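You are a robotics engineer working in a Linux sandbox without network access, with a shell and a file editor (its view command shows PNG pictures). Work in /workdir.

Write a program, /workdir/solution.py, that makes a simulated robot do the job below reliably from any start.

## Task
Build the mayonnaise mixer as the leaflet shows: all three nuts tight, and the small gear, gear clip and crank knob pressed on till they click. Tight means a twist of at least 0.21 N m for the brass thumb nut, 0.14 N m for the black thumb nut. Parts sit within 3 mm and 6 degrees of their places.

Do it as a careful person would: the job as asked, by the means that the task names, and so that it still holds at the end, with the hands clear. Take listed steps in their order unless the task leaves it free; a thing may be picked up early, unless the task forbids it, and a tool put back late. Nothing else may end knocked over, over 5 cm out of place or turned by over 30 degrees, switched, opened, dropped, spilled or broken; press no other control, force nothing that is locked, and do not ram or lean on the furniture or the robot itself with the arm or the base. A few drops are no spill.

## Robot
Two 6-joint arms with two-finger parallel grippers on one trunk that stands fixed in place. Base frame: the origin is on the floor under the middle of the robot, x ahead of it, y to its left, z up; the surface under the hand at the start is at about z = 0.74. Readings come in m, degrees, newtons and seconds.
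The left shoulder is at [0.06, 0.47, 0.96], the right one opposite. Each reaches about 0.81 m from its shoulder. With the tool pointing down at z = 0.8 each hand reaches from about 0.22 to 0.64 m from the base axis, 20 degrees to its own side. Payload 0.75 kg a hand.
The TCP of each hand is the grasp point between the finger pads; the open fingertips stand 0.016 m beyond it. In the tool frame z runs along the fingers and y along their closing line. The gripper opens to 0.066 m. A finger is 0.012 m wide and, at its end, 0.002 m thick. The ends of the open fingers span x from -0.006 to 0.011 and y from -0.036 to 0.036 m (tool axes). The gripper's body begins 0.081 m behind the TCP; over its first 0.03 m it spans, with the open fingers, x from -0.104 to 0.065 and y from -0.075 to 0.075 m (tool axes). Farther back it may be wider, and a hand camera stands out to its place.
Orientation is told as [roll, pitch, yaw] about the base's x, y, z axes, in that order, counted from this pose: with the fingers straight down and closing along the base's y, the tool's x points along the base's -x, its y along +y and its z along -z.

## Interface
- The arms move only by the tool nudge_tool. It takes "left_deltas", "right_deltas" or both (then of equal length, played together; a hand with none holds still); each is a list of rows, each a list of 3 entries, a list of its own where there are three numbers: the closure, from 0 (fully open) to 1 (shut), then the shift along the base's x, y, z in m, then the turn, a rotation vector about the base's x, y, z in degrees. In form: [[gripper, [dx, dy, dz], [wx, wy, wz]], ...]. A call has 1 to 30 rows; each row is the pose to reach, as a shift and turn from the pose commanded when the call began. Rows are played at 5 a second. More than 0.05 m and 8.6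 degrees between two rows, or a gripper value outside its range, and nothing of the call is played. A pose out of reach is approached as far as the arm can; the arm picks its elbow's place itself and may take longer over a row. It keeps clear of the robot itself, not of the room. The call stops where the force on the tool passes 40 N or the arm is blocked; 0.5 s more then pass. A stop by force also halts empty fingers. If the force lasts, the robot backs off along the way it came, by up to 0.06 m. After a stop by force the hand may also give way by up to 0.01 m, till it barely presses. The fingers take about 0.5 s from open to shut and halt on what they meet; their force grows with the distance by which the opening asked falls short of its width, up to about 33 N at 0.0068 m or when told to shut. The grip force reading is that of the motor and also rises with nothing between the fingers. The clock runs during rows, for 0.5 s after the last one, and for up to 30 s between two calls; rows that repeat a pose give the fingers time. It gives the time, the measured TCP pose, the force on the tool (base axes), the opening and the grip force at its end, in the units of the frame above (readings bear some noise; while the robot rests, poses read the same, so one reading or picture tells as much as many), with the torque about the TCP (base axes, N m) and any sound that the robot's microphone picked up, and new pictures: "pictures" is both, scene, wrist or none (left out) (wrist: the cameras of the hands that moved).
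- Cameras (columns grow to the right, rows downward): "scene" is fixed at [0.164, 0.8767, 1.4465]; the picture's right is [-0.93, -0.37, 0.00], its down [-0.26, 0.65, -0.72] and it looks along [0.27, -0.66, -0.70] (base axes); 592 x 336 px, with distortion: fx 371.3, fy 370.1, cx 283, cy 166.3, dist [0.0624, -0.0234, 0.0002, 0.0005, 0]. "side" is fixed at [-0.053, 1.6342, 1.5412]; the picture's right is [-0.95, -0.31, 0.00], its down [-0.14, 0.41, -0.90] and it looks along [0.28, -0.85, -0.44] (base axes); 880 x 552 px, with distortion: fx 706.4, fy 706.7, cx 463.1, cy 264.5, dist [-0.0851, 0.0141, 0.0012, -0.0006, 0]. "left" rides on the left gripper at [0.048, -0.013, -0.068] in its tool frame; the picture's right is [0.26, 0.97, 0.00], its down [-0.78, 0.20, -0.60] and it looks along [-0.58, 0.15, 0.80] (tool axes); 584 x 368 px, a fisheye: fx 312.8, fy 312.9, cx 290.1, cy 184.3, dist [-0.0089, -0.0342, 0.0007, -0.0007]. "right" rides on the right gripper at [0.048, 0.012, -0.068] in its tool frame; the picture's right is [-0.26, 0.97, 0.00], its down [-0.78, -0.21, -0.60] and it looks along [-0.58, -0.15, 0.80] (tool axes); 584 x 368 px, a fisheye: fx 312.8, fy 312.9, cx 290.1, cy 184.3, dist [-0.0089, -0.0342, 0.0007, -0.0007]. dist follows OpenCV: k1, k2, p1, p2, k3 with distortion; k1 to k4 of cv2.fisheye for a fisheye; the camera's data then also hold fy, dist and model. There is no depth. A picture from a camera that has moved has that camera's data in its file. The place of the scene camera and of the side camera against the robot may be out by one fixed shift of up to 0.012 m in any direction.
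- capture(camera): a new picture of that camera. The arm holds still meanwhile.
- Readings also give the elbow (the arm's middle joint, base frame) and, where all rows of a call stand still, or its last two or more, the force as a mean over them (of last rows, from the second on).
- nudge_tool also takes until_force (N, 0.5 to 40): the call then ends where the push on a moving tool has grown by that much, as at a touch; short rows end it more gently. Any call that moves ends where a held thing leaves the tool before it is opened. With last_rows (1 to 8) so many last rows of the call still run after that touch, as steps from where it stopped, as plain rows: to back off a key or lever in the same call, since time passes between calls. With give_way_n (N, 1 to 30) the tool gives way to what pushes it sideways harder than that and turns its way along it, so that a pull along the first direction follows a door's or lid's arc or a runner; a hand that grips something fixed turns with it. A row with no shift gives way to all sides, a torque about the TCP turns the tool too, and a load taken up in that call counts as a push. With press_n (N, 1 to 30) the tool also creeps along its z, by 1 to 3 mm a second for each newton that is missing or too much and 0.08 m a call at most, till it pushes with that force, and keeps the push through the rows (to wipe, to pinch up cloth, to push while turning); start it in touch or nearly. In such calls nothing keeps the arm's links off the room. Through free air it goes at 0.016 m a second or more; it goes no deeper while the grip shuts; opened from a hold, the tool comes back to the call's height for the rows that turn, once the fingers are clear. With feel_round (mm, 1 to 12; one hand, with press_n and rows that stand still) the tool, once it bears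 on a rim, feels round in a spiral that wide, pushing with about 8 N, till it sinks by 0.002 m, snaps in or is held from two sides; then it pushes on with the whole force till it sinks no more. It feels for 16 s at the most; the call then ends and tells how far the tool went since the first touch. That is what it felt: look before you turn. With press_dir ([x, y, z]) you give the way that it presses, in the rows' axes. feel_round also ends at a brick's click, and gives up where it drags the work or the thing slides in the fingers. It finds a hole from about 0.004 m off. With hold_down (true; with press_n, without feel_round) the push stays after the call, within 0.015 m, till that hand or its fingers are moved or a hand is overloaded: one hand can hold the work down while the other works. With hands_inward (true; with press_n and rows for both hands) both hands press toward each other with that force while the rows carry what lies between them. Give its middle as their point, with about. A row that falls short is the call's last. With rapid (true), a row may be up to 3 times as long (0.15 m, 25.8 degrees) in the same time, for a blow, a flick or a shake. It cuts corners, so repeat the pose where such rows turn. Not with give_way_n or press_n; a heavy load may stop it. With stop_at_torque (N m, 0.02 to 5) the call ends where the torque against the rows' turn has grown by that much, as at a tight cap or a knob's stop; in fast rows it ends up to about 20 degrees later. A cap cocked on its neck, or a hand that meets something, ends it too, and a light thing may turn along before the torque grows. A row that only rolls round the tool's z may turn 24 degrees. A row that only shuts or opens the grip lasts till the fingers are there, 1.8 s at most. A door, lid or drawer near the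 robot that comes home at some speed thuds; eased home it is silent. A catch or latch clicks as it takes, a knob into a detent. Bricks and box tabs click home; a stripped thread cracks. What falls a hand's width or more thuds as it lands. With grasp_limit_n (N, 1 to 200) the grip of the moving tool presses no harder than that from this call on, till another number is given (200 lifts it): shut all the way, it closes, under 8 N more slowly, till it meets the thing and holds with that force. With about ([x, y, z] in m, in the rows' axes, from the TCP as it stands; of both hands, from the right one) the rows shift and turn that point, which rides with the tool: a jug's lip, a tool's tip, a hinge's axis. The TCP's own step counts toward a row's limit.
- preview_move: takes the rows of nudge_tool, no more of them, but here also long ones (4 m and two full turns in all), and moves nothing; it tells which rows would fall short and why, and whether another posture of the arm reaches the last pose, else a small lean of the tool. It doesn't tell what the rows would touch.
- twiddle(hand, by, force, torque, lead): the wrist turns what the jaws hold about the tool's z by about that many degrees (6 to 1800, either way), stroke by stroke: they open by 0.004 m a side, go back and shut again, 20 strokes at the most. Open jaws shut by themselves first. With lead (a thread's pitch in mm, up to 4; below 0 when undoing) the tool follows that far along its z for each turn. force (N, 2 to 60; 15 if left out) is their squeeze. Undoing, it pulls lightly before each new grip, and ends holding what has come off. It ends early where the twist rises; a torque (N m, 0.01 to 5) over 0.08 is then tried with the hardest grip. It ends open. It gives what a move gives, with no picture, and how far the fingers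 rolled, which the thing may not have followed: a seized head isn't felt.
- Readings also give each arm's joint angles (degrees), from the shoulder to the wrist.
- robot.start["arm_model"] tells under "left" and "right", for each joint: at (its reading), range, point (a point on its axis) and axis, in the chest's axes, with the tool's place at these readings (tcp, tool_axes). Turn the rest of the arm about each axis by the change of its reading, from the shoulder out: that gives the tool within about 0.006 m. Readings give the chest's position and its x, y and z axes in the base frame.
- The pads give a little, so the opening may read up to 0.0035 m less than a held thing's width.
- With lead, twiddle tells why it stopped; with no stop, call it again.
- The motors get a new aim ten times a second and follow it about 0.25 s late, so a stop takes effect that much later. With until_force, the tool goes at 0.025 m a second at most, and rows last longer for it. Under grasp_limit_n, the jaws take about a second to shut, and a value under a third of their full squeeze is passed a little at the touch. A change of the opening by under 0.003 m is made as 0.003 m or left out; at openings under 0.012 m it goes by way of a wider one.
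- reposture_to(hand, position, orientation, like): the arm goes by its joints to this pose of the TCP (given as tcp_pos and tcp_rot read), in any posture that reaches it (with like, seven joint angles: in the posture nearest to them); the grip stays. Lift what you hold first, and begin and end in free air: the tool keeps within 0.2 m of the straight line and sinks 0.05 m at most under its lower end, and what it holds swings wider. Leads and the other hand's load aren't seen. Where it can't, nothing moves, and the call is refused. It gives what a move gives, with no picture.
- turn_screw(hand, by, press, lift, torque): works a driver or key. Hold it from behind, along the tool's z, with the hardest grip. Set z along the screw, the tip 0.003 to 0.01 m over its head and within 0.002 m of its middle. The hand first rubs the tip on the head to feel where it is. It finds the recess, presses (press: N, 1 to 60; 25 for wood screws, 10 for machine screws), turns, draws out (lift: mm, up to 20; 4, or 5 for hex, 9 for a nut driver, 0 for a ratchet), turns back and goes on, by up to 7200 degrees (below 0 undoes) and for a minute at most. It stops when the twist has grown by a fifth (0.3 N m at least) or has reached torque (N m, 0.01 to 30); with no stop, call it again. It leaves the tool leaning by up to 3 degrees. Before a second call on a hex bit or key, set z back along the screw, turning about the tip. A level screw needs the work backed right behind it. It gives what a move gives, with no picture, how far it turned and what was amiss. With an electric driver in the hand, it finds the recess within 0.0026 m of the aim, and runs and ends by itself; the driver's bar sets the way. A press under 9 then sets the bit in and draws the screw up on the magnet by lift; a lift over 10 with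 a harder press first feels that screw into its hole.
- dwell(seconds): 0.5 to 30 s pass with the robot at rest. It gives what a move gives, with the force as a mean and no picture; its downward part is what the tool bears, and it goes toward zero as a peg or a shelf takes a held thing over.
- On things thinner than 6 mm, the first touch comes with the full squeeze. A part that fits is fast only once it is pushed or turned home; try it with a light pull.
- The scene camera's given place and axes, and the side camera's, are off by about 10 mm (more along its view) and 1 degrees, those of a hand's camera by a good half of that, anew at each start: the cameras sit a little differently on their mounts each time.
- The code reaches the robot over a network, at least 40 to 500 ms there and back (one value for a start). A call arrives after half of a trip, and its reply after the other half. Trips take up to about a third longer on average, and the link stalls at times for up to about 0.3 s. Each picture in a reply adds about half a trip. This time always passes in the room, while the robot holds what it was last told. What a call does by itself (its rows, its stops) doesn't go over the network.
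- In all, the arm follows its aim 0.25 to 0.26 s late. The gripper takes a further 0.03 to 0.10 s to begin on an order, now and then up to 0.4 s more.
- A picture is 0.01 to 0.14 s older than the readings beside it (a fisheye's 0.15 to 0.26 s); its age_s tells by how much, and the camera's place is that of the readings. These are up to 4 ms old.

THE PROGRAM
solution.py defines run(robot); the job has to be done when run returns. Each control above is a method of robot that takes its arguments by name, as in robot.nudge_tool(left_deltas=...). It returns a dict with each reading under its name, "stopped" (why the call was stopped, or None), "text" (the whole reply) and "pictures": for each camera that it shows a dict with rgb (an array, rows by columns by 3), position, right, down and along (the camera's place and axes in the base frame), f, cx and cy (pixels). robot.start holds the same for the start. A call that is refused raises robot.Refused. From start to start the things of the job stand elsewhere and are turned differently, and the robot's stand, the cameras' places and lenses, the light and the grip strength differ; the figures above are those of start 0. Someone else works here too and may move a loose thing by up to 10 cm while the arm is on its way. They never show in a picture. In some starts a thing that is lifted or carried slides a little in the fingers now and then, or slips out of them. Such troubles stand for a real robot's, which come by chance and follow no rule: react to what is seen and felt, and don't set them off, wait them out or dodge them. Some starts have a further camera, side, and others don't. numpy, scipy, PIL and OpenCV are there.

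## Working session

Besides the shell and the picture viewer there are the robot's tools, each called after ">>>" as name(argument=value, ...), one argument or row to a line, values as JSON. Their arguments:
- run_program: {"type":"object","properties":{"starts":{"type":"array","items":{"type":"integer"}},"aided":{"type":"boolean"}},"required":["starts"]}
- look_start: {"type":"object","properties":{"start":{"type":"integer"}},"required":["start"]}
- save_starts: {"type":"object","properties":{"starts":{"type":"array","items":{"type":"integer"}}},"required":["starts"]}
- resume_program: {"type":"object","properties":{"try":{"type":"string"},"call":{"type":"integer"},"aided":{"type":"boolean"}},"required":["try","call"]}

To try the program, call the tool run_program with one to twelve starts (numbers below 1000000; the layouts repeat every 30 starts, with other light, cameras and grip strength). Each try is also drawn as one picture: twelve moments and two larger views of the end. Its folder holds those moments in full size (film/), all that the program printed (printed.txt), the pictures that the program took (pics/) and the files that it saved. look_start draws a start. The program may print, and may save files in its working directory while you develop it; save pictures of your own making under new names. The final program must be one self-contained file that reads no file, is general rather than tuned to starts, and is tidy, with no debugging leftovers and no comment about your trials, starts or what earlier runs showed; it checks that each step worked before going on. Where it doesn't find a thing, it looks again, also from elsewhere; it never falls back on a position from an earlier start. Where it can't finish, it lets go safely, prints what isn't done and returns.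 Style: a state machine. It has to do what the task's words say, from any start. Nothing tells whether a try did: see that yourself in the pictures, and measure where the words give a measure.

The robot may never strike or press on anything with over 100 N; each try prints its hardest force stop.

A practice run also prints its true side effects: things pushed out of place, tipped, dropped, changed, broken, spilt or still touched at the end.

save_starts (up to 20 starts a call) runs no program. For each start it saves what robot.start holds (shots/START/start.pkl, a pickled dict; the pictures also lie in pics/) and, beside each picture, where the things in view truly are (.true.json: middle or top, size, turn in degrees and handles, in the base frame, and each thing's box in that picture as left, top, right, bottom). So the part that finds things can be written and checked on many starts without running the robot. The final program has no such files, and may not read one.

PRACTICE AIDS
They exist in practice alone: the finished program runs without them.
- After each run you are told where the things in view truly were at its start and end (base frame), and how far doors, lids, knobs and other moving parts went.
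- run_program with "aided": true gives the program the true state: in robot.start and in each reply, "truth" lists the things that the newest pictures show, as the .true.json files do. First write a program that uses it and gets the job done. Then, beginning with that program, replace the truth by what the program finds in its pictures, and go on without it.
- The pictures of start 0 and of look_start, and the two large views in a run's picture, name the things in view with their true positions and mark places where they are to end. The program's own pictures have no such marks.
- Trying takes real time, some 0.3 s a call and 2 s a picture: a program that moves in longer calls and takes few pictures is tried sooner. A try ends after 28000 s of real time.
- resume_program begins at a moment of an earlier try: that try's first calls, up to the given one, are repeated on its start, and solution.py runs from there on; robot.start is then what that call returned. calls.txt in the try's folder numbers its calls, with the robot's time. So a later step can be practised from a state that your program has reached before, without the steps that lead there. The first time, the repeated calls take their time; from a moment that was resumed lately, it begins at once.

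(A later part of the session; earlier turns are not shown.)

>>> run_program(
  starts=[189,190,191,192,193,194,195,196,197,198,199,200],
)

```text
start 189: the program ran to its end; ended at 2766 s after 825 calls; force stops 0; side effects: none; picture: runs/032_start189/film.png
truly, at the start (base frame, m): mixer jar middle [0.525, 0.038, 0.789], turned -90.0 degrees; beater middle [0.341, 0.022, 0.808], turned 164.0 degrees; splash collar middle [0.538, 0.23, 0.759], turned 103.0 degrees; gear deck middle [0.505, -0.402, 0.785], turned -90.0 degrees; middle gear middle [0.594, -0.556, 0.754], turned -46.0 degrees; large gear middle [0.349, -0.342, 0.763], turned -90.0 degrees; oil dripper middle [0.312, 0.267, 0.766], turned 20.0 degrees; drip needle middle [0.378, 0.116, 0.758], turned 18.0 degrees; lemon dripper middle [0.364, 0.244, 0.778], turned -117.0 degrees; drip needle middle [0.32, 0.095, 0.758], turned 166.0 degrees; brass thumb nut middle [0.419, -0.549, 0.759], turned -32.0 degrees; brass thumb nut middle [0.359, -0.543, 0.759], turned 19.0 degrees; small gear middle [0.545, -0.324, 0.762], turned -90.0 degrees; gear clip middle [0.36, -0.051, 0.759], turned 113.0 degrees; black thumb nut middle [0.35, -0.134, 0.759], turned 8.0 degrees; crank knob middle [0.34, -0.087, 0.781], turned -90.0 degrees
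truly, at the end (base frame, m): mixer jar middle [0.464, -0.152, 0.807], turned -119.0 degrees; beater middle [0.465, -0.152, 0.831], turned -175.0 degrees; splash collar middle [0.464, -0.151, 0.845], turned 165.0 degrees; gear deck middle [0.5, -0.152, 0.881], turned -89.0 degrees; middle gear middle [0.498, -0.151, 0.875], turned 4.0 degrees; large gear middle [0.559, -0.151, 0.881], turned -93.0 degrees; oil dripper middle [0.438, -0.129, 0.885], turned -93.0 degrees; drip needle middle [0.436, -0.177, 0.899], turned -135.0 degrees; lemon dripper middle [0.438, -0.177, 0.885], turned -155.0 degrees; drip needle middle [0.436, -0.128, 0.899], turned 28.0 degrees; brass thumb nut middle [0.45, -0.238, 0.877], turned 2.0 degrees; brass thumb nut middle [0.449, -0.068, 0.877], turned 140.0 degrees; small gear middle [0.465, -0.153, 0.881], turned -48.0 degrees; gear clip middle [0.498, -0.152, 0.888], turned 130.0 degrees; black thumb nut middle [0.559, -0.151, 0.9], turned -5.0 degrees; crank knob middle [0.588, -0.152, 0.906], turned -44.0 degrees
Setback: the beater is not where it was.
Setback: the beater is not where it was.
Setback: there is no way to take the beater.
Setback: there is no way to take the beater.
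Setback: the beater is not where it was.
Setback: the beater is not where it was.
Setback: the beater is not where it was.
Setback: the beater is not where it was.
Setback: the beater is not where it was.
Setback: the beater is not where it was.
Setback: the beater is not where it was.
Setback: there is no way to take the beater.
Setback: the beater is not where it was.
Setback: the clip is not before the fingers.
The mixer is built.

start 190: the program ran to its end; ended at 1818 s after 734 calls; force stops 0; side effects: none; picture: runs/032_start190/film.png
truly, at the start (base frame, m): mixer jar middle [0.525, 0.088, 0.789], turned -90.0 degrees; beater middle [0.329, 0.085, 0.808], turned 91.0 degrees; splash collar middle [0.525, 0.233, 0.759], turned -90.0 degrees; gear deck middle [0.505, -0.352, 0.785], turned -90.0 degrees; middle gear middle [0.606, -0.479, 0.753], turned -160.0 degrees; large gear middle [0.349, -0.292, 0.763], turned -90.0 degrees; oil dripper middle [0.386, 0.196, 0.778], turned -138.0 degrees; drip needle middle [0.387, 0.248, 0.758], turned 157.0 degrees; lemon dripper middle [0.488, 0.325, 0.766], turned -164.0 degrees; drip needle middle [0.334, 0.341, 0.746], turned -11.0 degrees; brass thumb nut middle [0.379, -0.498, 0.759], turned -94.0 degrees; brass thumb nut middle [0.443, -0.488, 0.759], turned -72.0 degrees; small gear middle [0.633, -0.365, 0.75], turned 107.0 degrees; gear clip middle [0.355, -0.166, 0.759], turned -159.0 degrees; black thumb nut middle [0.34, -0.102, 0.759], turned -90.0 degrees; crank knob middle [0.335, -0.001, 0.762], turned 173.0 degrees
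truly, at the end (base frame, m): mixer jar middle [0.463, -0.101, 0.807], turned -132.0 degrees; beater middle [0.464, -0.101, 0.831], turned 89.0 degrees; splash collar middle [0.462, -0.101, 0.845], turned -176.0 degrees; gear deck middle [0.499, -0.102, 0.881], turned -90.0 degrees; middle gear middle [0.497, -0.103, 0.875], turned -150.0 degrees; large gear middle [0.558, -0.102, 0.881], turned -93.0 degrees; oil dripper middle [0.437, -0.078, 0.885], turned 117.0 degrees; drip needle middle [0.435, -0.127, 0.899], turned 32.0 degrees; lemon dripper middle [0.436, -0.127, 0.885], turned -134.0 degrees; drip needle middle [0.438, -0.079, 0.899], turned 132.0 degrees; brass thumb nut middle [0.449, -0.187, 0.877], turned -77.0 degrees; brass thumb nut middle [0.45, -0.017, 0.877], turned -131.0 degrees; small gear middle [0.464, -0.102, 0.881], turned 141.0 degrees; gear clip middle [0.498, -0.102, 0.888], turned -115.0 degrees; black thumb nut middle [0.558, -0.102, 0.9], turned -35.0 degrees; crank knob middle [0.587, -0.103, 0.906], turned -98.0 degrees
Setback: the right arm did not get through (stopped in row 5 (right hand): the held thing left the tool; the commanded pose is now the measured one).
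Setback: the needle is not where it was.
Setback: the needle is not where it was.
The mixer is built.

start 191: the program ran to its end; ended at 1903 s after 726 calls; force stops 0; side effects: none; picture: runs/032_start191/film.png
truly, at the start (base frame, m): mixer jar middle [0.55, 0.179, 0.789], turned 5.0 degrees; beater middle [0.385, 0.178, 0.808], turned -90.0 degrees; splash collar middle [0.586, 0.365, 0.757], turned -134.0 degrees; gear deck middle [0.505, -0.252, 0.785], turned -90.0 degrees; middle gear middle [0.575, -0.361, 0.757], turned -81.0 degrees; large gear middle [0.349, -0.192, 0.763], turned -90.0 degrees; oil dripper middle [0.329, 0.433, 0.766], turned 106.0 degrees; drip needle middle [0.397, 0.296, 0.758], turned -76.0 degrees; lemon dripper middle [0.403, 0.368, 0.778], turned 92.0 degrees; drip needle middle [0.302, 0.31, 0.757], turned -70.0 degrees; brass thumb nut middle [0.373, -0.401, 0.759], turned 153.0 degrees; brass thumb nut middle [0.328, -0.342, 0.759], turned 52.0 degrees; small gear middle [0.617, -0.271, 0.75], turned -16.0 degrees; gear clip middle [0.359, -0.046, 0.759], turned 112.0 degrees; black thumb nut middle [0.34, -0.002, 0.759], turned -90.0 degrees; crank knob middle [0.358, 0.047, 0.762], turned 79.0 degrees
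truly, at the end (base frame, m): mixer jar middle [0.461, -0.012, 0.807], turned -32.0 degrees; beater middle [0.462, -0.013, 0.831], turned 166.0 degrees; splash collar middle [0.46, -0.011, 0.845], turned 177.0 degrees; gear deck middle [0.497, -0.016, 0.881], turned -95.0 degrees; middle gear middle [0.495, -0.015, 0.875], turned -120.0 degrees; large gear middle [0.555, -0.021, 0.881], turned -97.0 degrees; oil dripper middle [0.435, 0.014, 0.885], turned 175.0 degrees; drip needle middle [0.432, -0.032, 0.899], turned -20.0 degrees; lemon dripper middle [0.432, -0.034, 0.885], turned -146.0 degrees; drip needle middle [0.436, 0.013, 0.899], turned -20.0 degrees; brass thumb nut middle [0.44, -0.095, 0.877], turned 89.0 degrees; brass thumb nut middle [0.455, 0.074, 0.877], turned -36.0 degrees; small gear middle [0.462, -0.013, 0.881], turned -8.0 degrees; gear clip middle [0.495, -0.015, 0.888], turned 106.0 degrees; black thumb nut middle [0.556, -0.021, 0.9], turned -52.0 degrees; crank knob middle [0.584, -0.025, 0.906], turned -55.0 degrees
Setback: the fingers missed the black nut.
The mixer is built.

start 192: the program ran to its end; ended at 1942 s after 816 calls; force stops 0; side effects: none; picture: runs/032_start192/film.png
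truly, at the start (base frame, m): mixer jar middle [0.559, 0.19, 0.789], turned 155.0 degrees; beater middle [0.387, 0.16, 0.808], turned 10.0 degrees; splash collar middle [0.626, 0.357, 0.755], turned 37.0 degrees; gear deck middle [0.555, -0.302, 0.785], turned -90.0 degrees; middle gear middle [0.708, -0.278, 0.745], turned 117.0 degrees; large gear middle [0.415, -0.258, 0.763], turned 88.0 degrees; oil dripper middle [0.485, 0.32, 0.778], turned 55.0 degrees; drip needle middle [0.37, 0.246, 0.758], turned -8.0 degrees; lemon dripper middle [0.385, 0.396, 0.755], turned -178.0 degrees; drip needle middle [0.349, 0.295, 0.757], turned 164.0 degrees; brass thumb nut middle [0.382, -0.382, 0.759], turned 106.0 degrees; brass thumb nut middle [0.489, -0.446, 0.759], turned -2.0 degrees; small gear middle [0.595, -0.224, 0.762], turned -90.0 degrees; gear clip middle [0.413, -0.118, 0.759], turned 165.0 degrees; black thumb nut middle [0.39, -0.052, 0.759], turned -90.0 degrees; crank knob middle [0.498, 0.087, 0.763], turned 94.0 degrees
truly, at the end (base frame, m): mixer jar middle [0.515, -0.052, 0.807], turned 78.0 degrees; beater middle [0.515, -0.052, 0.831], turned -33.0 degrees; splash collar middle [0.514, -0.051, 0.845], turned 53.0 degrees; gear deck middle [0.55, -0.054, 0.881], turned -91.0 degrees; middle gear middle [0.548, -0.054, 0.875], turned 97.0 degrees; large gear middle [0.609, -0.054, 0.881], turned -91.0 degrees; oil dripper middle [0.488, -0.029, 0.885], turned -50.0 degrees; drip needle middle [0.485, -0.075, 0.899], turned 43.0 degrees; lemon dripper middle [0.487, -0.076, 0.885], turned -11.0 degrees; drip needle middle [0.486, -0.03, 0.899], turned 30.0 degrees; brass thumb nut middle [0.502, 0.032, 0.877], turned -129.0 degrees; brass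 thumb nut middle [0.498, -0.137, 0.877], turned 5.0 degrees; small gear middle [0.515, -0.052, 0.881], turned -79.0 degrees; gear clip middle [0.549, -0.054, 0.888], turned -135.0 degrees; black thumb nut middle [0.609, -0.055, 0.9], turned -45.0 degrees; crank knob middle [0.638, -0.054, 0.906], turned 125.0 degrees
Setback: the needle is not where it was.
Setback: the needle is not to be seen.
The mixer is built.

start 193: the program ran to its end; ended at 816 s after 245 calls; force stops 0; side effects: none; picture: runs/032_start193/film.png
truly, at the start (base frame, m): mixer jar middle [0.575, 0.138, 0.789], turned -90.0 degrees; beater middle [0.429, 0.105, 0.808], turned -173.0 degrees; splash collar middle [0.62, 0.283, 0.759], turned 179.0 degrees; gear deck middle [0.555, -0.302, 0.785], turned -90.0 degrees; middle gear middle [0.663, -0.362, 0.751], turned -47.0 degrees; large gear middle [0.399, -0.242, 0.763], turned -90.0 degrees; oil dripper middle [0.415, 0.387, 0.766], turned -100.0 degrees; drip needle middle [0.504, 0.291, 0.758], turned -116.0 degrees; lemon dripper middle [0.492, 0.385, 0.766], turned -44.0 degrees; drip needle middle [0.439, 0.297, 0.758], turned 152.0 degrees; brass thumb nut middle [0.357, -0.14, 0.759], turned 73.0 degrees; brass thumb nut middle [0.438, -0.353, 0.759], turned -7.0 degrees; small gear middle [0.595, -0.224, 0.762], turned -90.0 degrees; gear clip middle [0.393, -0.094, 0.759], turned -173.0 degrees; black thumb nut middle [0.39, -0.052, 0.759], turned -90.0 degrees; crank knob middle [0.392, 0.001, 0.762], turned 91.0 degrees
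truly, at the end (base frame, m): mixer jar middle [0.515, -0.051, 0.807], turned -74.0 degrees; beater middle [0.515, -0.051, 0.831], turned 136.0 degrees; splash collar middle [0.515, -0.051, 0.845], turned 92.0 degrees; gear deck middle [0.55, -0.052, 0.881], turned -90.0 degrees; middle gear middle [0.663, -0.362, 0.751], turned -47.0 degrees; large gear middle [0.399, -0.242, 0.763], turned -90.0 degrees; oil dripper middle [0.415, 0.387, 0.766], turned -100.0 degrees; drip needle middle [0.504, 0.291, 0.758], turned -116.0 degrees; lemon dripper middle [0.492, 0.385, 0.766], turned -44.0 degrees; drip needle middle [0.439, 0.297, 0.758], turned 152.0 degrees; brass thumb nut middle [0.385, -0.148, 0.759], turned -121.0 degrees; brass thumb nut middle [0.438, -0.353, 0.759], turned -7.0 degrees; small gear middle [0.595, -0.224, 0.762], turned -90.0 degrees; gear clip middle [0.393, -0.094, 0.759], turned -173.0 degrees; black thumb nut middle [0.39, -0.052, 0.759], turned -90.0 degrees; crank knob middle [0.392, 0.001, 0.762], turned 91.0 degrees
Setback: the jar is not where it was.
Setback: the left arm did not get through (stopped in row 8 (left hand): the held thing left the tool; the commanded pose is now the measured one).
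Setback: there is no way to take the brass nut.
Setback: there is no way to take the brass nut.
Setback: the brass nut is not where it was.
Setback: there is no way to take the brass nut.
Setback: there is no way to take the brass nut.
Setback: the brass nut is not where it was.
Setback: there is no way to take the brass nut.
Setback: there is no way to take the brass nut.
Setback: the brass nut is not where it was.
Setback: there is no way to take the brass nut.
Setback: there is no way to take the brass nut.
Setback: the brass nut is not where it was.
Setback: the brass nut is not to be seen.
Not done: brass nut, brass nut, small gear, middle gear, clip, large gear, black nut, knob, oil dripper, lemon dripper, needle, needle.

start 194: the program ran to its end; ended at 1836 s after 771 calls; force stops 0; side effects: none; picture: runs/032_start194/film.png
truly, at the start (base frame, m): mixer jar middle [0.525, 0.188, 0.789], turned -90.0 degrees; beater middle [0.361, 0.176, 0.808], turned 163.0 degrees; splash collar middle [0.542, 0.402, 0.758], turned 120.0 degrees; gear deck middle [0.505, -0.252, 0.785], turned -90.0 degrees; middle gear middle [0.599, -0.378, 0.755], turned 48.0 degrees; large gear middle [0.352, -0.173, 0.763], turned 99.0 degrees; oil dripper middle [0.519, 0.286, 0.778], turned 180.0 degrees; drip needle middle [0.316, 0.308, 0.758], turned 20.0 degrees; lemon dripper middle [0.315, 0.352, 0.778], turned 156.0 degrees; drip needle middle [0.351, 0.253, 0.758], turned 140.0 degrees; brass thumb nut middle [0.319, -0.355, 0.759], turned -176.0 degrees; brass thumb nut middle [0.427, -0.41, 0.754], turned -26.0 degrees; small gear middle [0.636, -0.273, 0.75], turned 172.0 degrees; gear clip middle [0.34, -0.067, 0.759], turned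 -90.0 degrees; black thumb nut middle [0.357, -0.023, 0.759], turned -159.0 degrees; crank knob middle [0.358, 0.086, 0.763], turned -83.0 degrees
truly, at the end (base frame, m): mixer jar middle [0.467, 0.002, 0.807], turned -131.0 degrees; beater middle [0.467, 0.002, 0.831], turned -59.0 degrees; splash collar middle [0.467, 0.002, 0.845], turned 3.0 degrees; gear deck middle [0.501, 0.005, 0.881], turned -87.0 degrees; middle gear middle [0.5, 0.005, 0.875], turned 66.0 degrees; large gear middle [0.56, 0.008, 0.881], turned -86.0 degrees; oil dripper middle [0.437, 0.025, 0.885], turned 94.0 degrees; drip needle middle [0.436, 0.024, 0.899], turned 89.0 degrees; lemon dripper middle [0.441, -0.023, 0.885], turned -63.0 degrees; drip needle middle [0.44, -0.021, 0.899], turned 48.0 degrees; brass thumb nut middle [0.447, 0.087, 0.877], turned 83.0 degrees; brass thumb nut middle [0.458, -0.083, 0.877], turned 78.0 degrees; small gear middle [0.467, 0.002, 0.881], turned -175.0 degrees; gear clip middle [0.5, 0.004, 0.888], turned -87.0 degrees; black thumb nut middle [0.56, 0.008, 0.9], turned -179.0 degrees; crank knob middle [0.589, 0.011, 0.906], turned 168.0 degrees
The mixer is built.

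start 195: the program ran to its end; ended at 618 s after 254 calls; force stops 0; side effects: none; picture: runs/032_start195/film.png
truly, at the start (base frame, m): mixer jar middle [0.536, 0.142, 0.789], turned -90.0 degrees; beater middle [0.375, 0.109, 0.808], turned 97.0 degrees; splash collar middle [0.536, 0.33, 0.759], turned 51.0 degrees; gear deck middle [0.505, -0.302, 0.785], turned -90.0 degrees; middle gear middle [0.598, -0.403, 0.756], turned -112.0 degrees; large gear middle [0.349, -0.242, 0.763], turned -90.0 degrees; oil dripper middle [0.306, 0.315, 0.778], turned -66.0 degrees; drip needle middle [0.448, 0.217, 0.758], turned 94.0 degrees; lemon dripper middle [0.393, 0.259, 0.778], turned 170.0 degrees; drip needle middle [0.306, 0.237, 0.758], turned 11.0 degrees; brass thumb nut middle [0.464, -0.438, 0.759], turned 146.0 degrees; brass thumb nut middle [0.373, -0.46, 0.753], turned 153.0 degrees; small gear middle [0.545, -0.224, 0.762], turned -90.0 degrees; gear clip middle [0.34, -0.117, 0.759], turned -90.0 degrees; black thumb nut middle [0.34, -0.052, 0.759], turned -90.0 degrees; crank knob middle [0.34, 0.013, 0.781], turned -90.0 degrees
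truly, at the end (base frame, m): mixer jar middle [0.536, 0.142, 0.789], turned -90.0 degrees; beater middle [0.375, 0.109, 0.808], turned 97.0 degrees; splash collar middle [0.536, 0.33, 0.759], turned 51.0 degrees; gear deck middle [0.505, -0.302, 0.785], turned -90.0 degrees; middle gear middle [0.598, -0.403, 0.756], turned -112.0 degrees; large gear middle [0.349, -0.242, 0.763], turned -90.0 degrees; oil dripper middle [0.306, 0.315, 0.778], turned -66.0 degrees; drip needle middle [0.448, 0.217, 0.758], turned 94.0 degrees; lemon dripper middle [0.393, 0.259, 0.778], turned 170.0 degrees; drip needle middle [0.306, 0.237, 0.758], turned 11.0 degrees; brass thumb nut middle [0.464, -0.438, 0.759], turned 146.0 degrees; brass thumb nut middle [0.373, -0.46, 0.753], turned 153.0 degrees; small gear middle [0.545, -0.224, 0.762], turned -90.0 degrees; gear clip middle [0.34, -0.117, 0.759], turned -90.0 degrees; black thumb nut middle [0.34, -0.052, 0.759], turned -90.0 degrees; crank knob middle [0.34, 0.013, 0.781], turned -90.0 degrees
Setback: the left camera did not find the base often enough.
Setback: the left camera did not find the base often enough.
Setback: the left camera did not find the base often enough.
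Setback: the left camera did not find the base often enough.
Setback: the left camera did not find the base often enough.
Setback: the left camera did not find the base often enough.
Setback: the left camera did not find the base often enough.
Setback: the left camera did not find the base often enough.
Setback: the left camera did not find the base often enough.
Setback: the left camera did not find the base often enough.
Setback: the left camera did not find the base often enough.
Setback: the left camera did not find the base often enough.
Setback: the left camera did not find the base often enough.
Setback: the left camera did not find the base often enough.
Not done: jar, beater, collar, deck, brass nut, brass nut, small gear, middle gear, clip, large gear, black nut, knob, oil dripper, lemon dripper, needle, needle.

start 196: the program ran to its end; ended at 1684 s after 694 calls; force stops 0; side effects: none; picture: runs/032_start196/film.png
truly, at the start (base frame, m): mixer jar middle [0.475, 0.188, 0.789], turned -90.0 degrees; beater middle [0.335, 0.178, 0.808], turned -90.0 degrees; splash collar middle [0.512, 0.333, 0.759], turned 97.0 degrees; gear deck middle [0.455, -0.252, 0.785], turned -90.0 degrees; middle gear middle [0.537, -0.353, 0.757], turned 138.0 degrees; large gear middle [0.313, -0.172, 0.763], turned 9.0 degrees; oil dripper middle [0.404, 0.355, 0.778], turned -123.0 degrees; drip needle middle [0.382, 0.402, 0.77], turned 100.0 degrees; lemon dripper middle [0.325, 0.451, 0.754], turned -3.0 degrees; drip needle middle [0.283, 0.25, 0.758], turned -142.0 degrees; brass thumb nut middle [0.339, -0.366, 0.759], turned -149.0 degrees; brass thumb nut middle [0.395, -0.396, 0.759], turned 50.0 degrees; small gear middle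 [0.454, -0.415, 0.756], turned 163.0 degrees; gear clip middle [0.29, -0.067, 0.759], turned -90.0 degrees; black thumb nut middle [0.29, -0.002, 0.759], turned -90.0 degrees; crank knob middle [0.29, 0.063, 0.781], turned -90.0 degrees
truly, at the end (base frame, m): mixer jar middle [0.415, -0.011, 0.807], turned -126.0 degrees; beater middle [0.415, -0.012, 0.831], turned -48.0 degrees; splash collar middle [0.414, -0.011, 0.845], turned 4.0 degrees; gear deck middle [0.449, -0.015, 0.881], turned -95.0 degrees; middle gear middle [0.447, -0.014, 0.875], turned -156.0 degrees; large gear middle [0.507, -0.02, 0.881], turned -113.0 degrees; oil dripper middle [0.389, 0.015, 0.885], turned -158.0 degrees; drip needle middle [0.388, 0.016, 0.899], turned -26.0 degrees; lemon dripper middle [0.384, -0.033, 0.885], turned -40.0 degrees; drip needle middle [0.385, -0.032, 0.899], turned 41.0 degrees; brass thumb nut middle [0.408, 0.075, 0.877], turned 74.0 degrees; brass thumb nut middle [0.393, -0.095, 0.877], turned 35.0 degrees; small gear middle [0.414, -0.013, 0.881], turned -57.0 degrees; gear clip middle [0.448, -0.015, 0.888], turned -95.0 degrees; black thumb nut middle [0.508, -0.02, 0.9], turned -90.0 degrees; crank knob middle [0.534, -0.031, 0.906], turned -87.0 degrees
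Setback: the fingers missed the black nut.
The mixer is built.

start 197: the program ran to its end; ended at 1537 s after 446 calls; force stops 0; side effects: none; picture: runs/032_start197/film.png
truly, at the start (base frame, m): mixer jar middle [0.525, 0.188, 0.789], turned -90.0 degrees; beater middle [0.371, 0.182, 0.808], turned 159.0 degrees; splash collar middle [0.557, 0.372, 0.759], turned 155.0 degrees; gear deck middle [0.505, -0.252, 0.785], turned -90.0 degrees; middle gear middle [0.559, -0.307, 0.757], turned 95.0 degrees; large gear middle [0.343, -0.256, 0.763], turned 81.0 degrees; oil dripper middle [0.41, 0.273, 0.779], turned -90.0 degrees; drip needle middle [0.432, 0.375, 0.758], turned 41.0 degrees; lemon dripper middle [0.315, 0.385, 0.778], turned 21.0 degrees; drip needle middle [0.329, 0.295, 0.758], turned 105.0 degrees; brass thumb nut middle [0.371, -0.351, 0.759], turned -178.0 degrees; brass thumb nut middle [0.312, -0.399, 0.759], turned 95.0 degrees; small gear middle [0.53, -0.4, 0.762], turned 120.0 degrees; gear clip middle [0.344, -0.09, 0.759], turned -46.0 degrees; black thumb nut middle [0.34, -0.002, 0.759], turned -90.0 degrees; crank knob middle [0.34, 0.063, 0.781], turned -90.0 degrees
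truly, at the end (base frame, m): mixer jar middle [0.465, -0.002, 0.807], turned -133.0 degrees; beater middle [0.465, -0.002, 0.831], turned 73.0 degrees; splash collar middle [0.466, -0.001, 0.845], turned 154.0 degrees; gear deck middle [0.5, -0.002, 0.881], turned -90.0 degrees; middle gear middle [0.546, -0.037, 0.775], turned 79.0 degrees; large gear middle [0.343, -0.256, 0.763], turned 81.0 degrees; oil dripper middle [0.41, 0.273, 0.779], turned -90.0 degrees; drip needle middle [0.432, 0.375, 0.758], turned 41.0 degrees; lemon dripper middle [0.315, 0.385, 0.778], turned 21.0 degrees; drip needle middle [0.33, 0.295, 0.758], turned 105.0 degrees; brass thumb nut middle [0.45, 0.083, 0.877], turned 115.0 degrees; brass thumb nut middle [0.45, -0.087, 0.877], turned 36.0 degrees; small gear middle [0.465, -0.002, 0.881], turned -125.0 degrees; gear clip middle [0.344, -0.09, 0.759], turned -46.0 degrees; black thumb nut middle [0.34, -0.002, 0.759], turned -90.0 degrees; crank knob middle [0.34, 0.063, 0.781], turned -90.0 degrees
Setback: the middle gear is not where it was.
Setback: the right arm did not get through (stopped in row 15 (right hand): the held thing left the tool; the commanded pose is now the measured one).
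Setback: the fingers missed the middle gear.
Setback: the middle gear is not where it was.
Setback: there is no way to take the middle gear.
Setback: there is no way to take the middle gear.
Setback: the middle gear is not where it was.
Setback: there is no way to take the middle gear.
Setback: there is no way to take the middle gear.
Setback: the middle gear is not where it was.
Setback: there is no way to take the middle gear.
Setback: there is no way to take the middle gear.
Setback: the middle gear is not where it was.
Setback: there is no way to take the middle gear.
Not done: middle gear, clip, large gear, black nut, knob, oil dripper, lemon dripper, needle, needle.

start 198: the program ran to its end; ended at 1895 s after 783 calls; force stops 0; side effects: none; picture: runs/032_start198/film.png
truly, at the start (base frame, m): mixer jar middle [0.575, 0.188, 0.789], turned -90.0 degrees; beater middle [0.375, 0.135, 0.808], turned 43.0 degrees; splash collar middle [0.549, 0.336, 0.759], turned 92.0 degrees; gear deck middle [0.555, -0.252, 0.785], turned -90.0 degrees; middle gear middle [0.603, -0.381, 0.757], turned 48.0 degrees; large gear middle [0.399, -0.192, 0.763], turned -90.0 degrees; oil dripper middle [0.355, 0.249, 0.778], turned -76.0 degrees; drip needle middle [0.376, 0.406, 0.753], turned 113.0 degrees; lemon dripper middle [0.434, 0.388, 0.778], turned -64.0 degrees; drip needle middle [0.41, 0.335, 0.758], turned 25.0 degrees; brass thumb nut middle [0.41, -0.28, 0.759], turned 34.0 degrees; brass thumb nut middle [0.354, -0.297, 0.759], turned -114.0 degrees; small gear middle [0.595, -0.174, 0.762], turned -90.0 degrees; gear clip middle [0.39, -0.067, 0.759], turned -90.0 degrees; black thumb nut middle [0.39, -0.002, 0.759],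 turned -90.0 degrees; crank knob middle [0.39, 0.063, 0.781], turned -90.0 degrees
truly, at the end (base frame, m): mixer jar middle [0.495, 0.019, 0.807], turned -133.0 degrees; beater middle [0.495, 0.02, 0.831], turned -35.0 degrees; splash collar middle [0.495, 0.018, 0.845], turned 22.0 degrees; gear deck middle [0.529, 0.024, 0.881], turned -86.0 degrees; middle gear middle [0.528, 0.023, 0.875], turned 23.0 degrees; large gear middle [0.588, 0.029, 0.881], turned -81.0 degrees; oil dripper middle [0.466, 0.043, 0.885], turned 16.0 degrees; drip needle middle [0.464, 0.044, 0.899], turned 140.0 degrees; lemon dripper middle [0.468, -0.005, 0.885], turned 60.0 degrees; drip needle middle [0.467, -0.006, 0.899], turned 94.0 degrees; brass thumb nut middle [0.473, 0.104, 0.877], turned -65.0 degrees; brass thumb nut middle [0.486, -0.065, 0.877], turned 140.0 degrees; small gear middle [0.495, 0.021, 0.881], turned -81.0 degrees; gear clip middle [0.528, 0.024, 0.888], turned -101.0 degrees; black thumb nut middle [0.588, 0.028, 0.9], turned -130.0 degrees; crank knob middle [0.617, 0.033, 0.906], turned -146.0 degrees
Setback: the collar is not before the fingers.
Setback: the collar is not where it was.
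Setback: the needle is not where it was.
The mixer is built.

start 199: the program ran to its end; ended at 1839 s after 744 calls; force stops 0; side effects: none; picture: runs/032_start199/film.png
truly, at the start (base frame, m): mixer jar middle [0.525, 0.138, 0.789], turned -90.0 degrees; beater middle [0.324, 0.109, 0.808], turned 4.0 degrees; splash collar middle [0.531, 0.365, 0.756], turned 122.0 degrees; gear deck middle [0.505, -0.302, 0.785], turned -90.0 degrees; middle gear middle [0.575, -0.493, 0.745], turned -27.0 degrees; large gear middle [0.366, -0.248, 0.763], turned -93.0 degrees; oil dripper middle [0.587, 0.227, 0.778], turned -141.0 degrees; drip needle middle [0.324, 0.349, 0.754], turned -32.0 degrees; lemon dripper middle [0.37, 0.273, 0.767], turned -168.0 degrees; drip needle middle [0.31, 0.226, 0.758], turned 168.0 degrees; brass thumb nut middle [0.353, -0.327, 0.759], turned -125.0 degrees; brass thumb nut middle [0.317, -0.45, 0.759], turned -75.0 degrees; small gear middle [0.62, -0.245, 0.75], turned -3.0 degrees; gear clip middle [0.367, -0.127, 0.759], turned 110.0 degrees; black thumb nut middle [0.34, -0.052, 0.759], turned -90.0 degrees; crank knob middle [0.341, 0.044, 0.762], turned 70.0 degrees
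truly, at the end (base frame, m): mixer jar middle [0.466, -0.052, 0.807], turned -134.0 degrees; beater middle [0.466, -0.052, 0.831], turned -40.0 degrees; splash collar middle [0.465, -0.052, 0.845], turned 17.0 degrees; gear deck middle [0.501, -0.053, 0.881], turned -91.0 degrees; middle gear middle [0.499, -0.052, 0.875], turned 46.0 degrees; large gear middle [0.56, -0.054, 0.881], turned -96.0 degrees; oil dripper middle [0.438, -0.028, 0.885], turned 158.0 degrees; drip needle middle [0.323, 0.351, 0.753], turned -29.0 degrees; lemon dripper middle [0.367, 0.278, 0.766], turned 175.0 degrees; drip needle middle [0.311, 0.226, 0.758], turned 168.0 degrees; brass thumb nut middle [0.452, 0.032, 0.877], turned 160.0 degrees; brass thumb nut middle [0.449, -0.138, 0.877], turned -64.0 degrees; small gear middle [0.466, -0.053, 0.881], turned 24.0 degrees; gear clip middle [0.499, -0.053, 0.888], turned -175.0 degrees; black thumb nut middle [0.56, -0.054, 0.9], turned -25.0 degrees; crank knob middle [0.589, -0.057, 0.906], turned -156.0 degrees
Setback: the left hand did not get through (stopped in row 7 (left hand): the held thing left the tool; the commanded pose is now the measured one).
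Setback: there is no way to take the lemon dripper.
Setback: there is no way to take the lemon dripper.
Setback: the lemon dripper is not where it was.
Setback: there is no way to take the lemon dripper.
Setback: there is no way to take the lemon dripper.
Setback: the lemon dripper is not where it was.
Setback: there is no way to take the lemon dripper.
Setback: there is no way to take the lemon dripper.
Setback: the lemon dripper is not where it was.
Setback: there is no way to take the lemon dripper.
Setback: there is no way to take the lemon dripper.
Setback: the lemon dripper is not where it was.
Setback: the lemon dripper is not to be seen.
Not done: lemon dripper, needle, needle.

start 200: the program ran to its end; ended at 2149 s after 752 calls; force stops 0; side effects: none; picture: runs/032_start200/film.png
truly, at the start (base frame, m): mixer jar middle [0.475, 0.038, 0.789], turned -90.0 degrees; beater middle [0.31, 0.022, 0.808], turned 179.0 degrees; splash collar middle [0.475, 0.183, 0.759], turned -90.0 degrees; gear deck middle [0.455, -0.402, 0.785], turned -90.0 degrees; middle gear middle [0.672, -0.423, 0.745], turned 30.0 degrees; large gear middle [0.299, -0.342, 0.763], turned -90.0 degrees; oil dripper middle [0.455, 0.28, 0.766], turned -88.0 degrees; drip needle middle [0.335, 0.116, 0.758], turned -1.0 degrees; lemon dripper middle [0.345, 0.236, 0.778], turned 47.0 degrees; drip needle middle [0.392, 0.146, 0.758], turned 170.0 degrees; brass thumb nut middle [0.274, -0.459, 0.759], turned -130.0 degrees; brass thumb nut middle [0.281, -0.539, 0.759], turned 130.0 degrees; small gear middle [0.495, -0.324, 0.762], turned -90.0 degrees; gear clip middle [0.311, -0.198, 0.759], turned 35.0 degrees; black thumb nut middle [0.294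, -0.134, 0.759], turned -93.0 degrees; crank knob middle [0.29, -0.087, 0.781], turned -90.0 degrees
truly, at the end (base frame, m): mixer jar middle [0.415, -0.152, 0.807], turned -168.0 degrees; beater middle [0.414, -0.152, 0.831], turned 68.0 degrees; splash collar middle [0.415, -0.151, 0.845], turned -46.0 degrees; gear deck middle [0.449, -0.153, 0.881], turned -90.0 degrees; middle gear middle [0.447, -0.152, 0.875], turned 43.0 degrees; large gear middle [0.508, -0.153, 0.881], turned -90.0 degrees; oil dripper middle [0.387, -0.13, 0.885], turned -10.0 degrees; drip needle middle [0.387, -0.178, 0.899], turned 51.0 degrees; lemon dripper middle [0.386, -0.177, 0.885], turned 108.0 degrees; drip needle middle [0.386, -0.128, 0.899], turned 30.0 degrees; brass thumb nut middle [0.399, -0.068, 0.877], turned -130.0 degrees; brass thumb nut middle [0.4, -0.238, 0.877], turned 143.0 degrees; small gear middle [0.414, -0.153, 0.881], turned -46.0 degrees; gear clip middle [0.448, -0.153, 0.888], turned 111.0 degrees; black thumb nut middle [0.508, -0.153, 0.9], turned -91.0 degrees; crank knob middle [0.537, -0.153, 0.906], turned -58.0 degrees
Setback: the beater is not where it was.
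Setback: the beater is not where it was.
Setback: the needle is not where it was.
Setback: the right arm did not get through (out of reach).
Setback: the right arm did not get through (out of reach).
Setback: the needle is not where it was.
Setback: the needle is not where it was.
Setback: the needle is not where it was.
Setback: the needle is not where it was.
Setback: the needle is not where it was.
Setback: the right arm did not get through (out of reach).
The mixer is built.
```

```bash
cd /workdir
ls runs/032_start195 runs/032_start195/pics | head -30; ls runs/032_start193/pics | wc -l; head -c 1500 runs/032_start193/calls.txt; cat src/60_calibration.py
```

```text
runs/032_start195:
calls.txt
film
film.png
pics
printed.txt
solution.py

runs/032_start195/pics:
000_left.json
000_left.png
000_right.json
000_right.png
000_scene.json
000_scene.png
000_side.json
000_side.png
002_left.json
002_left.png
003_left.json
003_left.png
005_left.json
005_left.png
006_left.json
006_left.png
007_left.json
007_left.png
009_left.json
009_left.png
010_left.json
340
1 2.7 s nudge_tool
2 5.0 s nudge_tool
3 12.4 s nudge_tool
4 13.9 s nudge_tool
5 19.1 s nudge_tool
6 21.7 s nudge_tool
7 24.1 s nudge_tool
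8 28.9 s nudge_tool
9 34.0 s nudge_tool
10 36.8 s nudge_tool
11 39.0 s nudge_tool
12 41.3 s nudge_tool
13 45.3 s nudge_tool
14 48.4 s nudge_tool
15 55.6 s nudge_tool
16 57.1 s nudge_tool
17 62.2 s nudge_tool
18 64.4 s nudge_tool
19 69.4 s nudge_tool
20 72.2 s nudge_tool
21 74.7 s nudge_tool
22 79.7 s nudge_tool
23 83.1 s nudge_tool
24 85.9 s nudge_tool
25 89.4 s nudge_tool
26 92.1 s nudge_tool
27 94.5 s nudge_tool
28 97.0 s nudge_tool
29 99.4 s nudge_tool
30 101.9 s nudge_tool
31 104.1 s nudge_tool
32 106.6 s nudge_tool
33 109.0 s nudge_tool
34 111.5 s nudge_tool
35 115.7 s nudge_tool
36 120.0 s nudge_tool
37 122.6 s nudge_tool
38 125.0 s nudge_tool
39 127.8 s nudge_tool
40 130.2 s nudge_tool
41 132.9 s nudge_tool
42 135.3 s nudge_tool
43 138.1 s nudge_tool
44 171.4 s nudge_tool
45 175.6 s nudge_tool
46 178.7 s nudge_tool
47 181.4 s nudge_tool
48 183.6 s nudge_tool
49 185.7 s nudge_tool
50 191.1 s nudge_tool
51 194.2 s nudge_tool
52 202.8 s nudge_tool
53 204.4 s nudge_tool
54 205.9 s nudge_tool
55 206.9 s nudge_tool
56 208.5 s nudge_tool
57 209.7 s nudge_tool
58 211.8 s nudge_tool
59 217.1 s nudge_tool
60 218.6 s nudge_tool
61 220.5 s nudge_tool
62 221.5 s nudge_tool
63 222.5 s nudge_tool
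64 223.4 s nudge_tool
65 225.4 s nudge_tool
66 227.0 s nudge_tool
67 228.0 s nudge_tool
68 229.2 s nudge_tool
69 230.9 s nudge_tool
70 235.4 s nudge_tool
# ----------------------------------------------------------------------------
# Finding the mixer, and measuring the arms against it.
# ----------------------------------------------------------------------------
TABLE_HEIGHT = 740.0
SIGHTING_NOISE = np.diag(np.square([0.3, 0.3, 0.3, 0.06, 0.06, 0.06]))


def teal_middle(view, height):
    """The middle of the largest teal patch, taken to lie at that height."""
    r, g, b = np.moveaxis(view.smooth, 2, 0)
    teal = (g > 1.35 * r + 8) & (b > 1.25 * r + 6) & (b < 1.25 * g) & (g < 1.45 * b)
    count, labels, stats, _ = cv2.connectedComponentsWithStats(cv2.morphologyEx(teal.astype(np.uint8), cv2.MORPH_OPEN, np.ones((3, 3))))
    if count < 2 or stats[1:, 4].max() < 150:
        return None
    largest = view.at_height(np.argwhere(labels == 1 + stats[1:, 4].argmax())[:, ::-1], height)
    points = view.at_height(np.argwhere(labels > 0)[:, ::-1], height)
    points = points[np.linalg.norm(points - np.median(largest, 0), axis=1) < 190]
    return np.percentile(points, (4, 96), axis=0).mean(0)


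def find_mixer(robot):
    """The mixer's origin in the robot's frame, roughly."""
    for camera in ('scene', 'side', 'left', 'right'):
        if camera in robot.start['pictures']:
            view = View(robot.start['pictures'][camera])
            middle = teal_middle(view, TABLE_HEIGHT - TABLE_TOP + BASE_TOP)
            if middle is not None:
                guess = pose(middle - (20, 0, BASE_TOP))
                found = slide_shape(view, FIXTURE, guess, 35)[1]
                return view.at_height(view.project(found[:3, 3]), guess[2, 3])
    raise Trouble('the mixer base is nowhere to be seen')


def measure_fingers(hand, view, wide):
    """The camera's mount as the fingers' edges show it, and the score of the fit."""
    placed, blockers = view.pose, view.blockers
    view.pose, view.blockers = hand.told_mount, []
    shape, known = blockers[0][0], hand.told_mount @ inv(hand.mount)
    starts = [known] + (list(shift(*grid((-7, 0, 7), (-7, 0, 7)))) if wide else [])
    fit = max((fit_shape([view], shape, np.eye(4), [5, 5, 5, 0.5, 0.5, 0.5], 14 if wide else 5, start=T) for T in starts),
              key=lambda f: f.score)
    view.pose, view.blockers = placed, blockers
    return fit.score, twist(inv(fit.pose) @ hand.told_mount, hand.told_mount)


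def sight_mixer(hand, view, shape, others=(), wide=False):
    """Fits the fixed shape to the picture and tells the hand where its camera was. False if it isn't seen."""
    eye, tool = view.pose[:3, 3], hand.tool
    doubt = [30, 30, 30, 8, 8, 8] if wide else [3, 3, 3, 1, 1, 1]
    fit = fit_shape([view], shape, np.eye(4), doubt, 10 if wide else 4, others, pivot=eye)
    if wide and fit.score < 0.55:
        matches = [slide_shape(view, shape, turn(roll * tool[:3, 2] + pitch * tool[:3, 1], tool[:3, 3]), 75)
                   for roll, pitch in zip(*grid(range(-12, 13, 3), (-4, 0, 4)))]
        fits = [fit_shape([view], shape, T, doubt, 10, pivot=eye) for _, T in sorted(matches, key=lambda m: -m[0])[:4]]
        fit = max(fits + [fit], key=lambda f: f.score)
    note('sight', fit.score, fit.count, twist(inv(fit.pose) @ view.pose, view.pose))
    if fit.score < 0.4 or fit.count < 80:
        return False
    hand.sightings.append((hand.reading, inv(fit.pose) @ view.pose, 4 * fit.spread + SIGHTING_NOISE))
    hand.learn()
    view.pose = inv(fit.pose) @ view.pose
    return True


def calibrate(hand, obstacles):
    """Looks at the base from postures that tell most about the arm's errors."""
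    hand.sightings = []
    q = np.vstack([lookouts(hand, (10, 30 * SIDE[hand.name], 40), distance, obstacles, 38)[0] for distance in (230, 300, 380)])
    q = q[clearance(shift(z=-35) @ hand.tool_at(q), moving_points(hand), obstacles) > 34]
    q = q[::1 + len(q) // 400]
    slopes = np.array([np.column_stack([np.eye(6, 3), jacobian(a, hand.mount[:3, 3]), np.kron(np.eye(2), hand.tool_at(a)[:3, :3])]) for a in q])
    news = np.swapaxes(slopes, 1, 2) @ np.linalg.inv(2 * SIGHTING_NOISE) @ slopes
    known, fingers = np.diag(hand.doubt ** -2.0), []
    for _ in range(18):
        gain = np.linalg.slogdet(known + news)[1]
        choice = np.argmax(gain - 0.45 * effort(hand, q))
        view = look_from(hand, q[choice], obstacles)
        fingers.append(measure_fingers(hand, view, wide=sum(score > 0.7 for score, _ in fingers) < 2))
        best = max(score for score, _ in fingers)
        if best > 0.55:
            hand.expected[9:] = np.median([error for score, error in fingers if score > best - 0.15], 0)
            hand.doubt[9:] = (0.4, 0.4, 0.4, 0.3, 0.3, 0.3)
            hand.learn()
        view = hand.view()
        if sight_mixer(hand, view, FIXTURE, wide=True):
            known = known + news[choice]
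        note(hand.name, 'calibration', len(hand.sightings), fingers[-1][0], hand.errors)
        q, news = np.delete(q, choice, 0), np.delete(news, choice, 0)
        if len(hand.sightings) >= 10:
            return
    raise Trouble(f'the {hand.name} camera did not find the base often enough')


def park(hand, obstacles):
    travel(hand, np.array([-15.0 * SIDE[hand.name], -35, 105, 0, 95, 0]), obstacles)
```

```bash
cd /workdir && cat dev/mont.py | head -20; python3 dev/mont.py v/a.png 0.75 3 0 runs/032_start195/pics/000_scene.png runs/032_start195/pics/00{0,2,3,5,6,7,9}_left.png runs/032_start195/pics/010_left.png
```

```text
import cv2,sys,numpy as np
def mont(files,out,k=1.5,cols=2,rot=True):
    ims=[]
    for f in files:
        im=cv2.imread(f) if isinstance(f,str) else f
        if rot: im=im[::-1,::-1]
        im=cv2.resize(im,None,fx=k,fy=k,interpolation=cv2.INTER_CUBIC)
        if isinstance(f,str): cv2.putText(im,f.split('/')[-1][:-4],(5,18),0,0.6,(0,255,255),2)
        ims.append(im)
    h=max(i.shape[0] for i in ims); w=max(i.shape[1] for i in ims)
    ims=[cv2.copyMakeBorder(i,0,h-i.shape[0],0,w-i.shape[1],0) for i in ims]
    while len(ims)%cols: ims.append(ims[0]*0)
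    cv2.imwrite(out,np.vstack([np.hstack(ims[i:i+cols]) for i in range(0,len(ims),cols)]))
if __name__=='__main__':
    mont(sys.argv[5:],sys.argv[1],float(sys.argv[2]),int(sys.argv[3]),int(sys.argv[4]))
```

View /workdir/v/a.png

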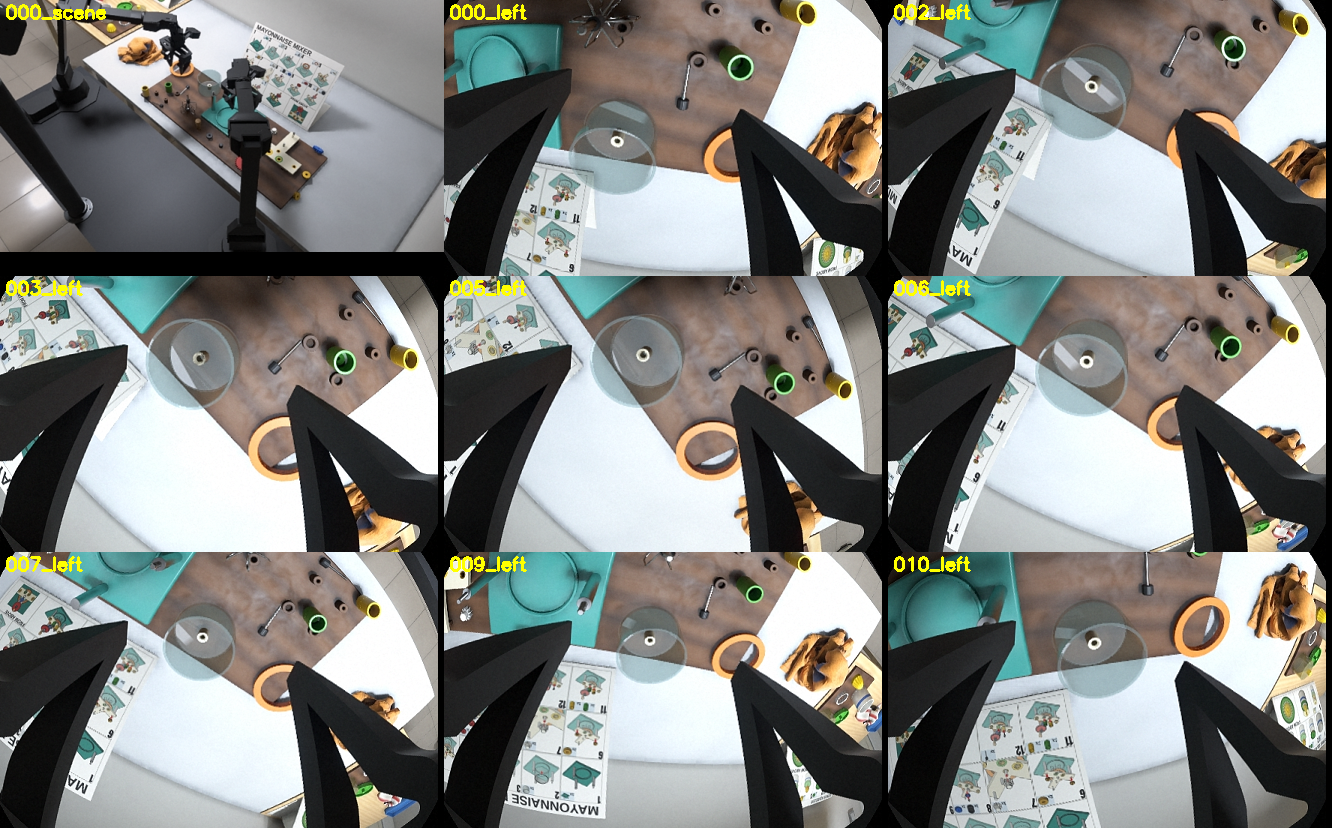

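```bash
cd /workdir && ls shots | wc -l; ls shots | sort -n | tr '\n' ' '; sed -n 105,114p dev/lib.py; grep -n "def slide_shape" -A28 src/20_vision.py; grep -n "^class View" -A62 src/20_vision.py
```

```text
35
0 1 2 3 4 5 6 7 8 9 10 11 12 13 14 15 16 17 18 19 20 21 22 23 24 25 26 27 28 29 38 68 98 128 158 def shot(s): return pickle.load(open(f'/workdir/shots/{s}/start.pkl','rb'))
def shot_truth(s):
    return json.load(open(f'/workdir/shots/{s}/pics/000_scene.true.json'))['things']
def true_origin(s):
    for f in glob.glob(f'/workdir/shots/{s%30}/pics/*.true.json'):
        for t in json.load(open(f))['things']:
            if t['name']=='gear deck': return np.array([round((t['centre'][0]*1000-40-15)/50)*50+15,round((t['centre'][1]*1000+250+2)/50)*50-2,752.])
class FakeRobot:
    Refused=Exception
    def __init__(s,n): s.start=shot(n)
314:def slide_shape(view, shape, T, radius):
315-    """The score and the pose at which the shape's outline matches best when it is slid over the picture."""
316-    total, share = match_map(view, shape, T, radius)
317-    if not share:
318-        return 0.0, T
319-    _, points, pixels, _ = seen_edges(view, shape, T)
320-    middle, distance = pixels.mean(0), np.linalg.norm(apply(T, points) - view.pose[:3, 3], axis=1).mean()
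321-    slid = middle + np.array(np.unravel_index(total.argmax(), total.shape))[::-1] - radius
322-    return float(total.max()), pose(distance * (view.rays(slid) - view.rays(middle))) @ T
323-
324-
4:class View:
5-    """A picture with its lens and the camera's pose."""
6-
7-    def __init__(self, picture):
8-        self.rgb = picture['rgb']
9-        self.height, self.width = self.rgb.shape[:2]
10-        self.focal = np.array([picture['f'], picture.get('fy', picture['f'])])
11-        self.centre = np.array([picture['cx'], picture['cy']])
12-        self.dist = np.array(picture.get('dist', np.zeros(5)), float)
13-        self.fisheye = picture.get('model') == 'fisheye'
14-        axes = np.column_stack([picture['right'], picture['down'], picture['along']])
15-        self.pose = pose(np.array(picture['position']) * 1000, Rotation.from_matrix(axes).as_matrix())
16-        self.smooth = cv2.GaussianBlur(self.rgb.astype(np.float32), (0, 0), 0.6)
17-        self.hand = None
18-        self.blockers = []
19-        self.cast = np.zeros(2)    # the tint that white has in it
20-        self.maps = None
21-
22-    def reduced(self, factor):
23-        """The same view with fewer pixels."""
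24-        view = copy(self)
25-        view.smooth = cv2.resize(self.smooth, None, fx=factor, fy=factor, interpolation=cv2.INTER_AREA)
26-        view.height, view.width = view.smooth.shape[:2]
27-        view.focal, view.centre, view.maps = self.focal * factor, (self.centre + 0.5) * factor - 0.5, None
28-        return view
29-
30-    def project(self, points):
31-        p = apply(inv(self.pose), points)
32-        k = self.dist
33-        if self.fisheye:
34-            r = np.hypot(p[..., 0], p[..., 1]) + 1e-9
35-            t = np.minimum(np.arctan2(r, p[..., 2]), 1.3)
36-            s = t * t
37-            flat = p[..., :2] * (t * (1 + s * (k[0] + s * (k[1] + s * (k[2] + s * k[3])))) / r)[..., None]
38-        else:
39-            flat = p[..., :2] / np.maximum(p[..., 2:], 1.0)
40-            s = np.minimum((flat ** 2).sum(-1, keepdims=True), 1.5)
41-            flat = flat * (1 + s * (k[0] + s * k[1]))
42-        return flat * self.focal + self.centre
43-
44-    def rays(self, pixels):
45-        flat = (np.asarray(pixels, float) - self.centre) / self.focal
46-        r = np.linalg.norm(flat, axis=-1, keepdims=True) + 1e-9
47-        k = self.dist if self.fisheye else [self.dist[0], self.dist[1], 0, 0]
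48-        t = r
49-        for _ in range(12):
50-            s = np.minimum(t * t, 1.7)
51-            t = r / (1 + s * (k[0] + s * (k[1] + s * (k[2] + s * k[3]))))
52-        t = t if self.fisheye else np.arctan(t)
53-        return np.concatenate([flat / r * np.sin(t), np.cos(t)], -1) @ self.pose[:3, :3].T
54-
55-    def at_height(self, pixels, z):
56-        rays = self.rays(pixels)
57-        return self.pose[:3, 3] + rays * ((z - self.pose[2, 3]) / np.minimum(rays[..., 2:], -1e-3))
58-
59-    def inside(self, pixels, margin=3):
60-        ok = ((pixels >= margin) & (pixels < np.array([self.width, self.height]) - 1 - margin)).all(-1)
61-        if self.fisheye:
62-            ok &= np.linalg.norm((pixels - self.centre) / self.focal, axis=-1) < 0.98
63-        return ok
64-
65-    def sample(self, pixels, image=None):
66-        flat = np.asarray(pixels, np.float32).reshape(-1, pixels.shape[-2], 2)
```

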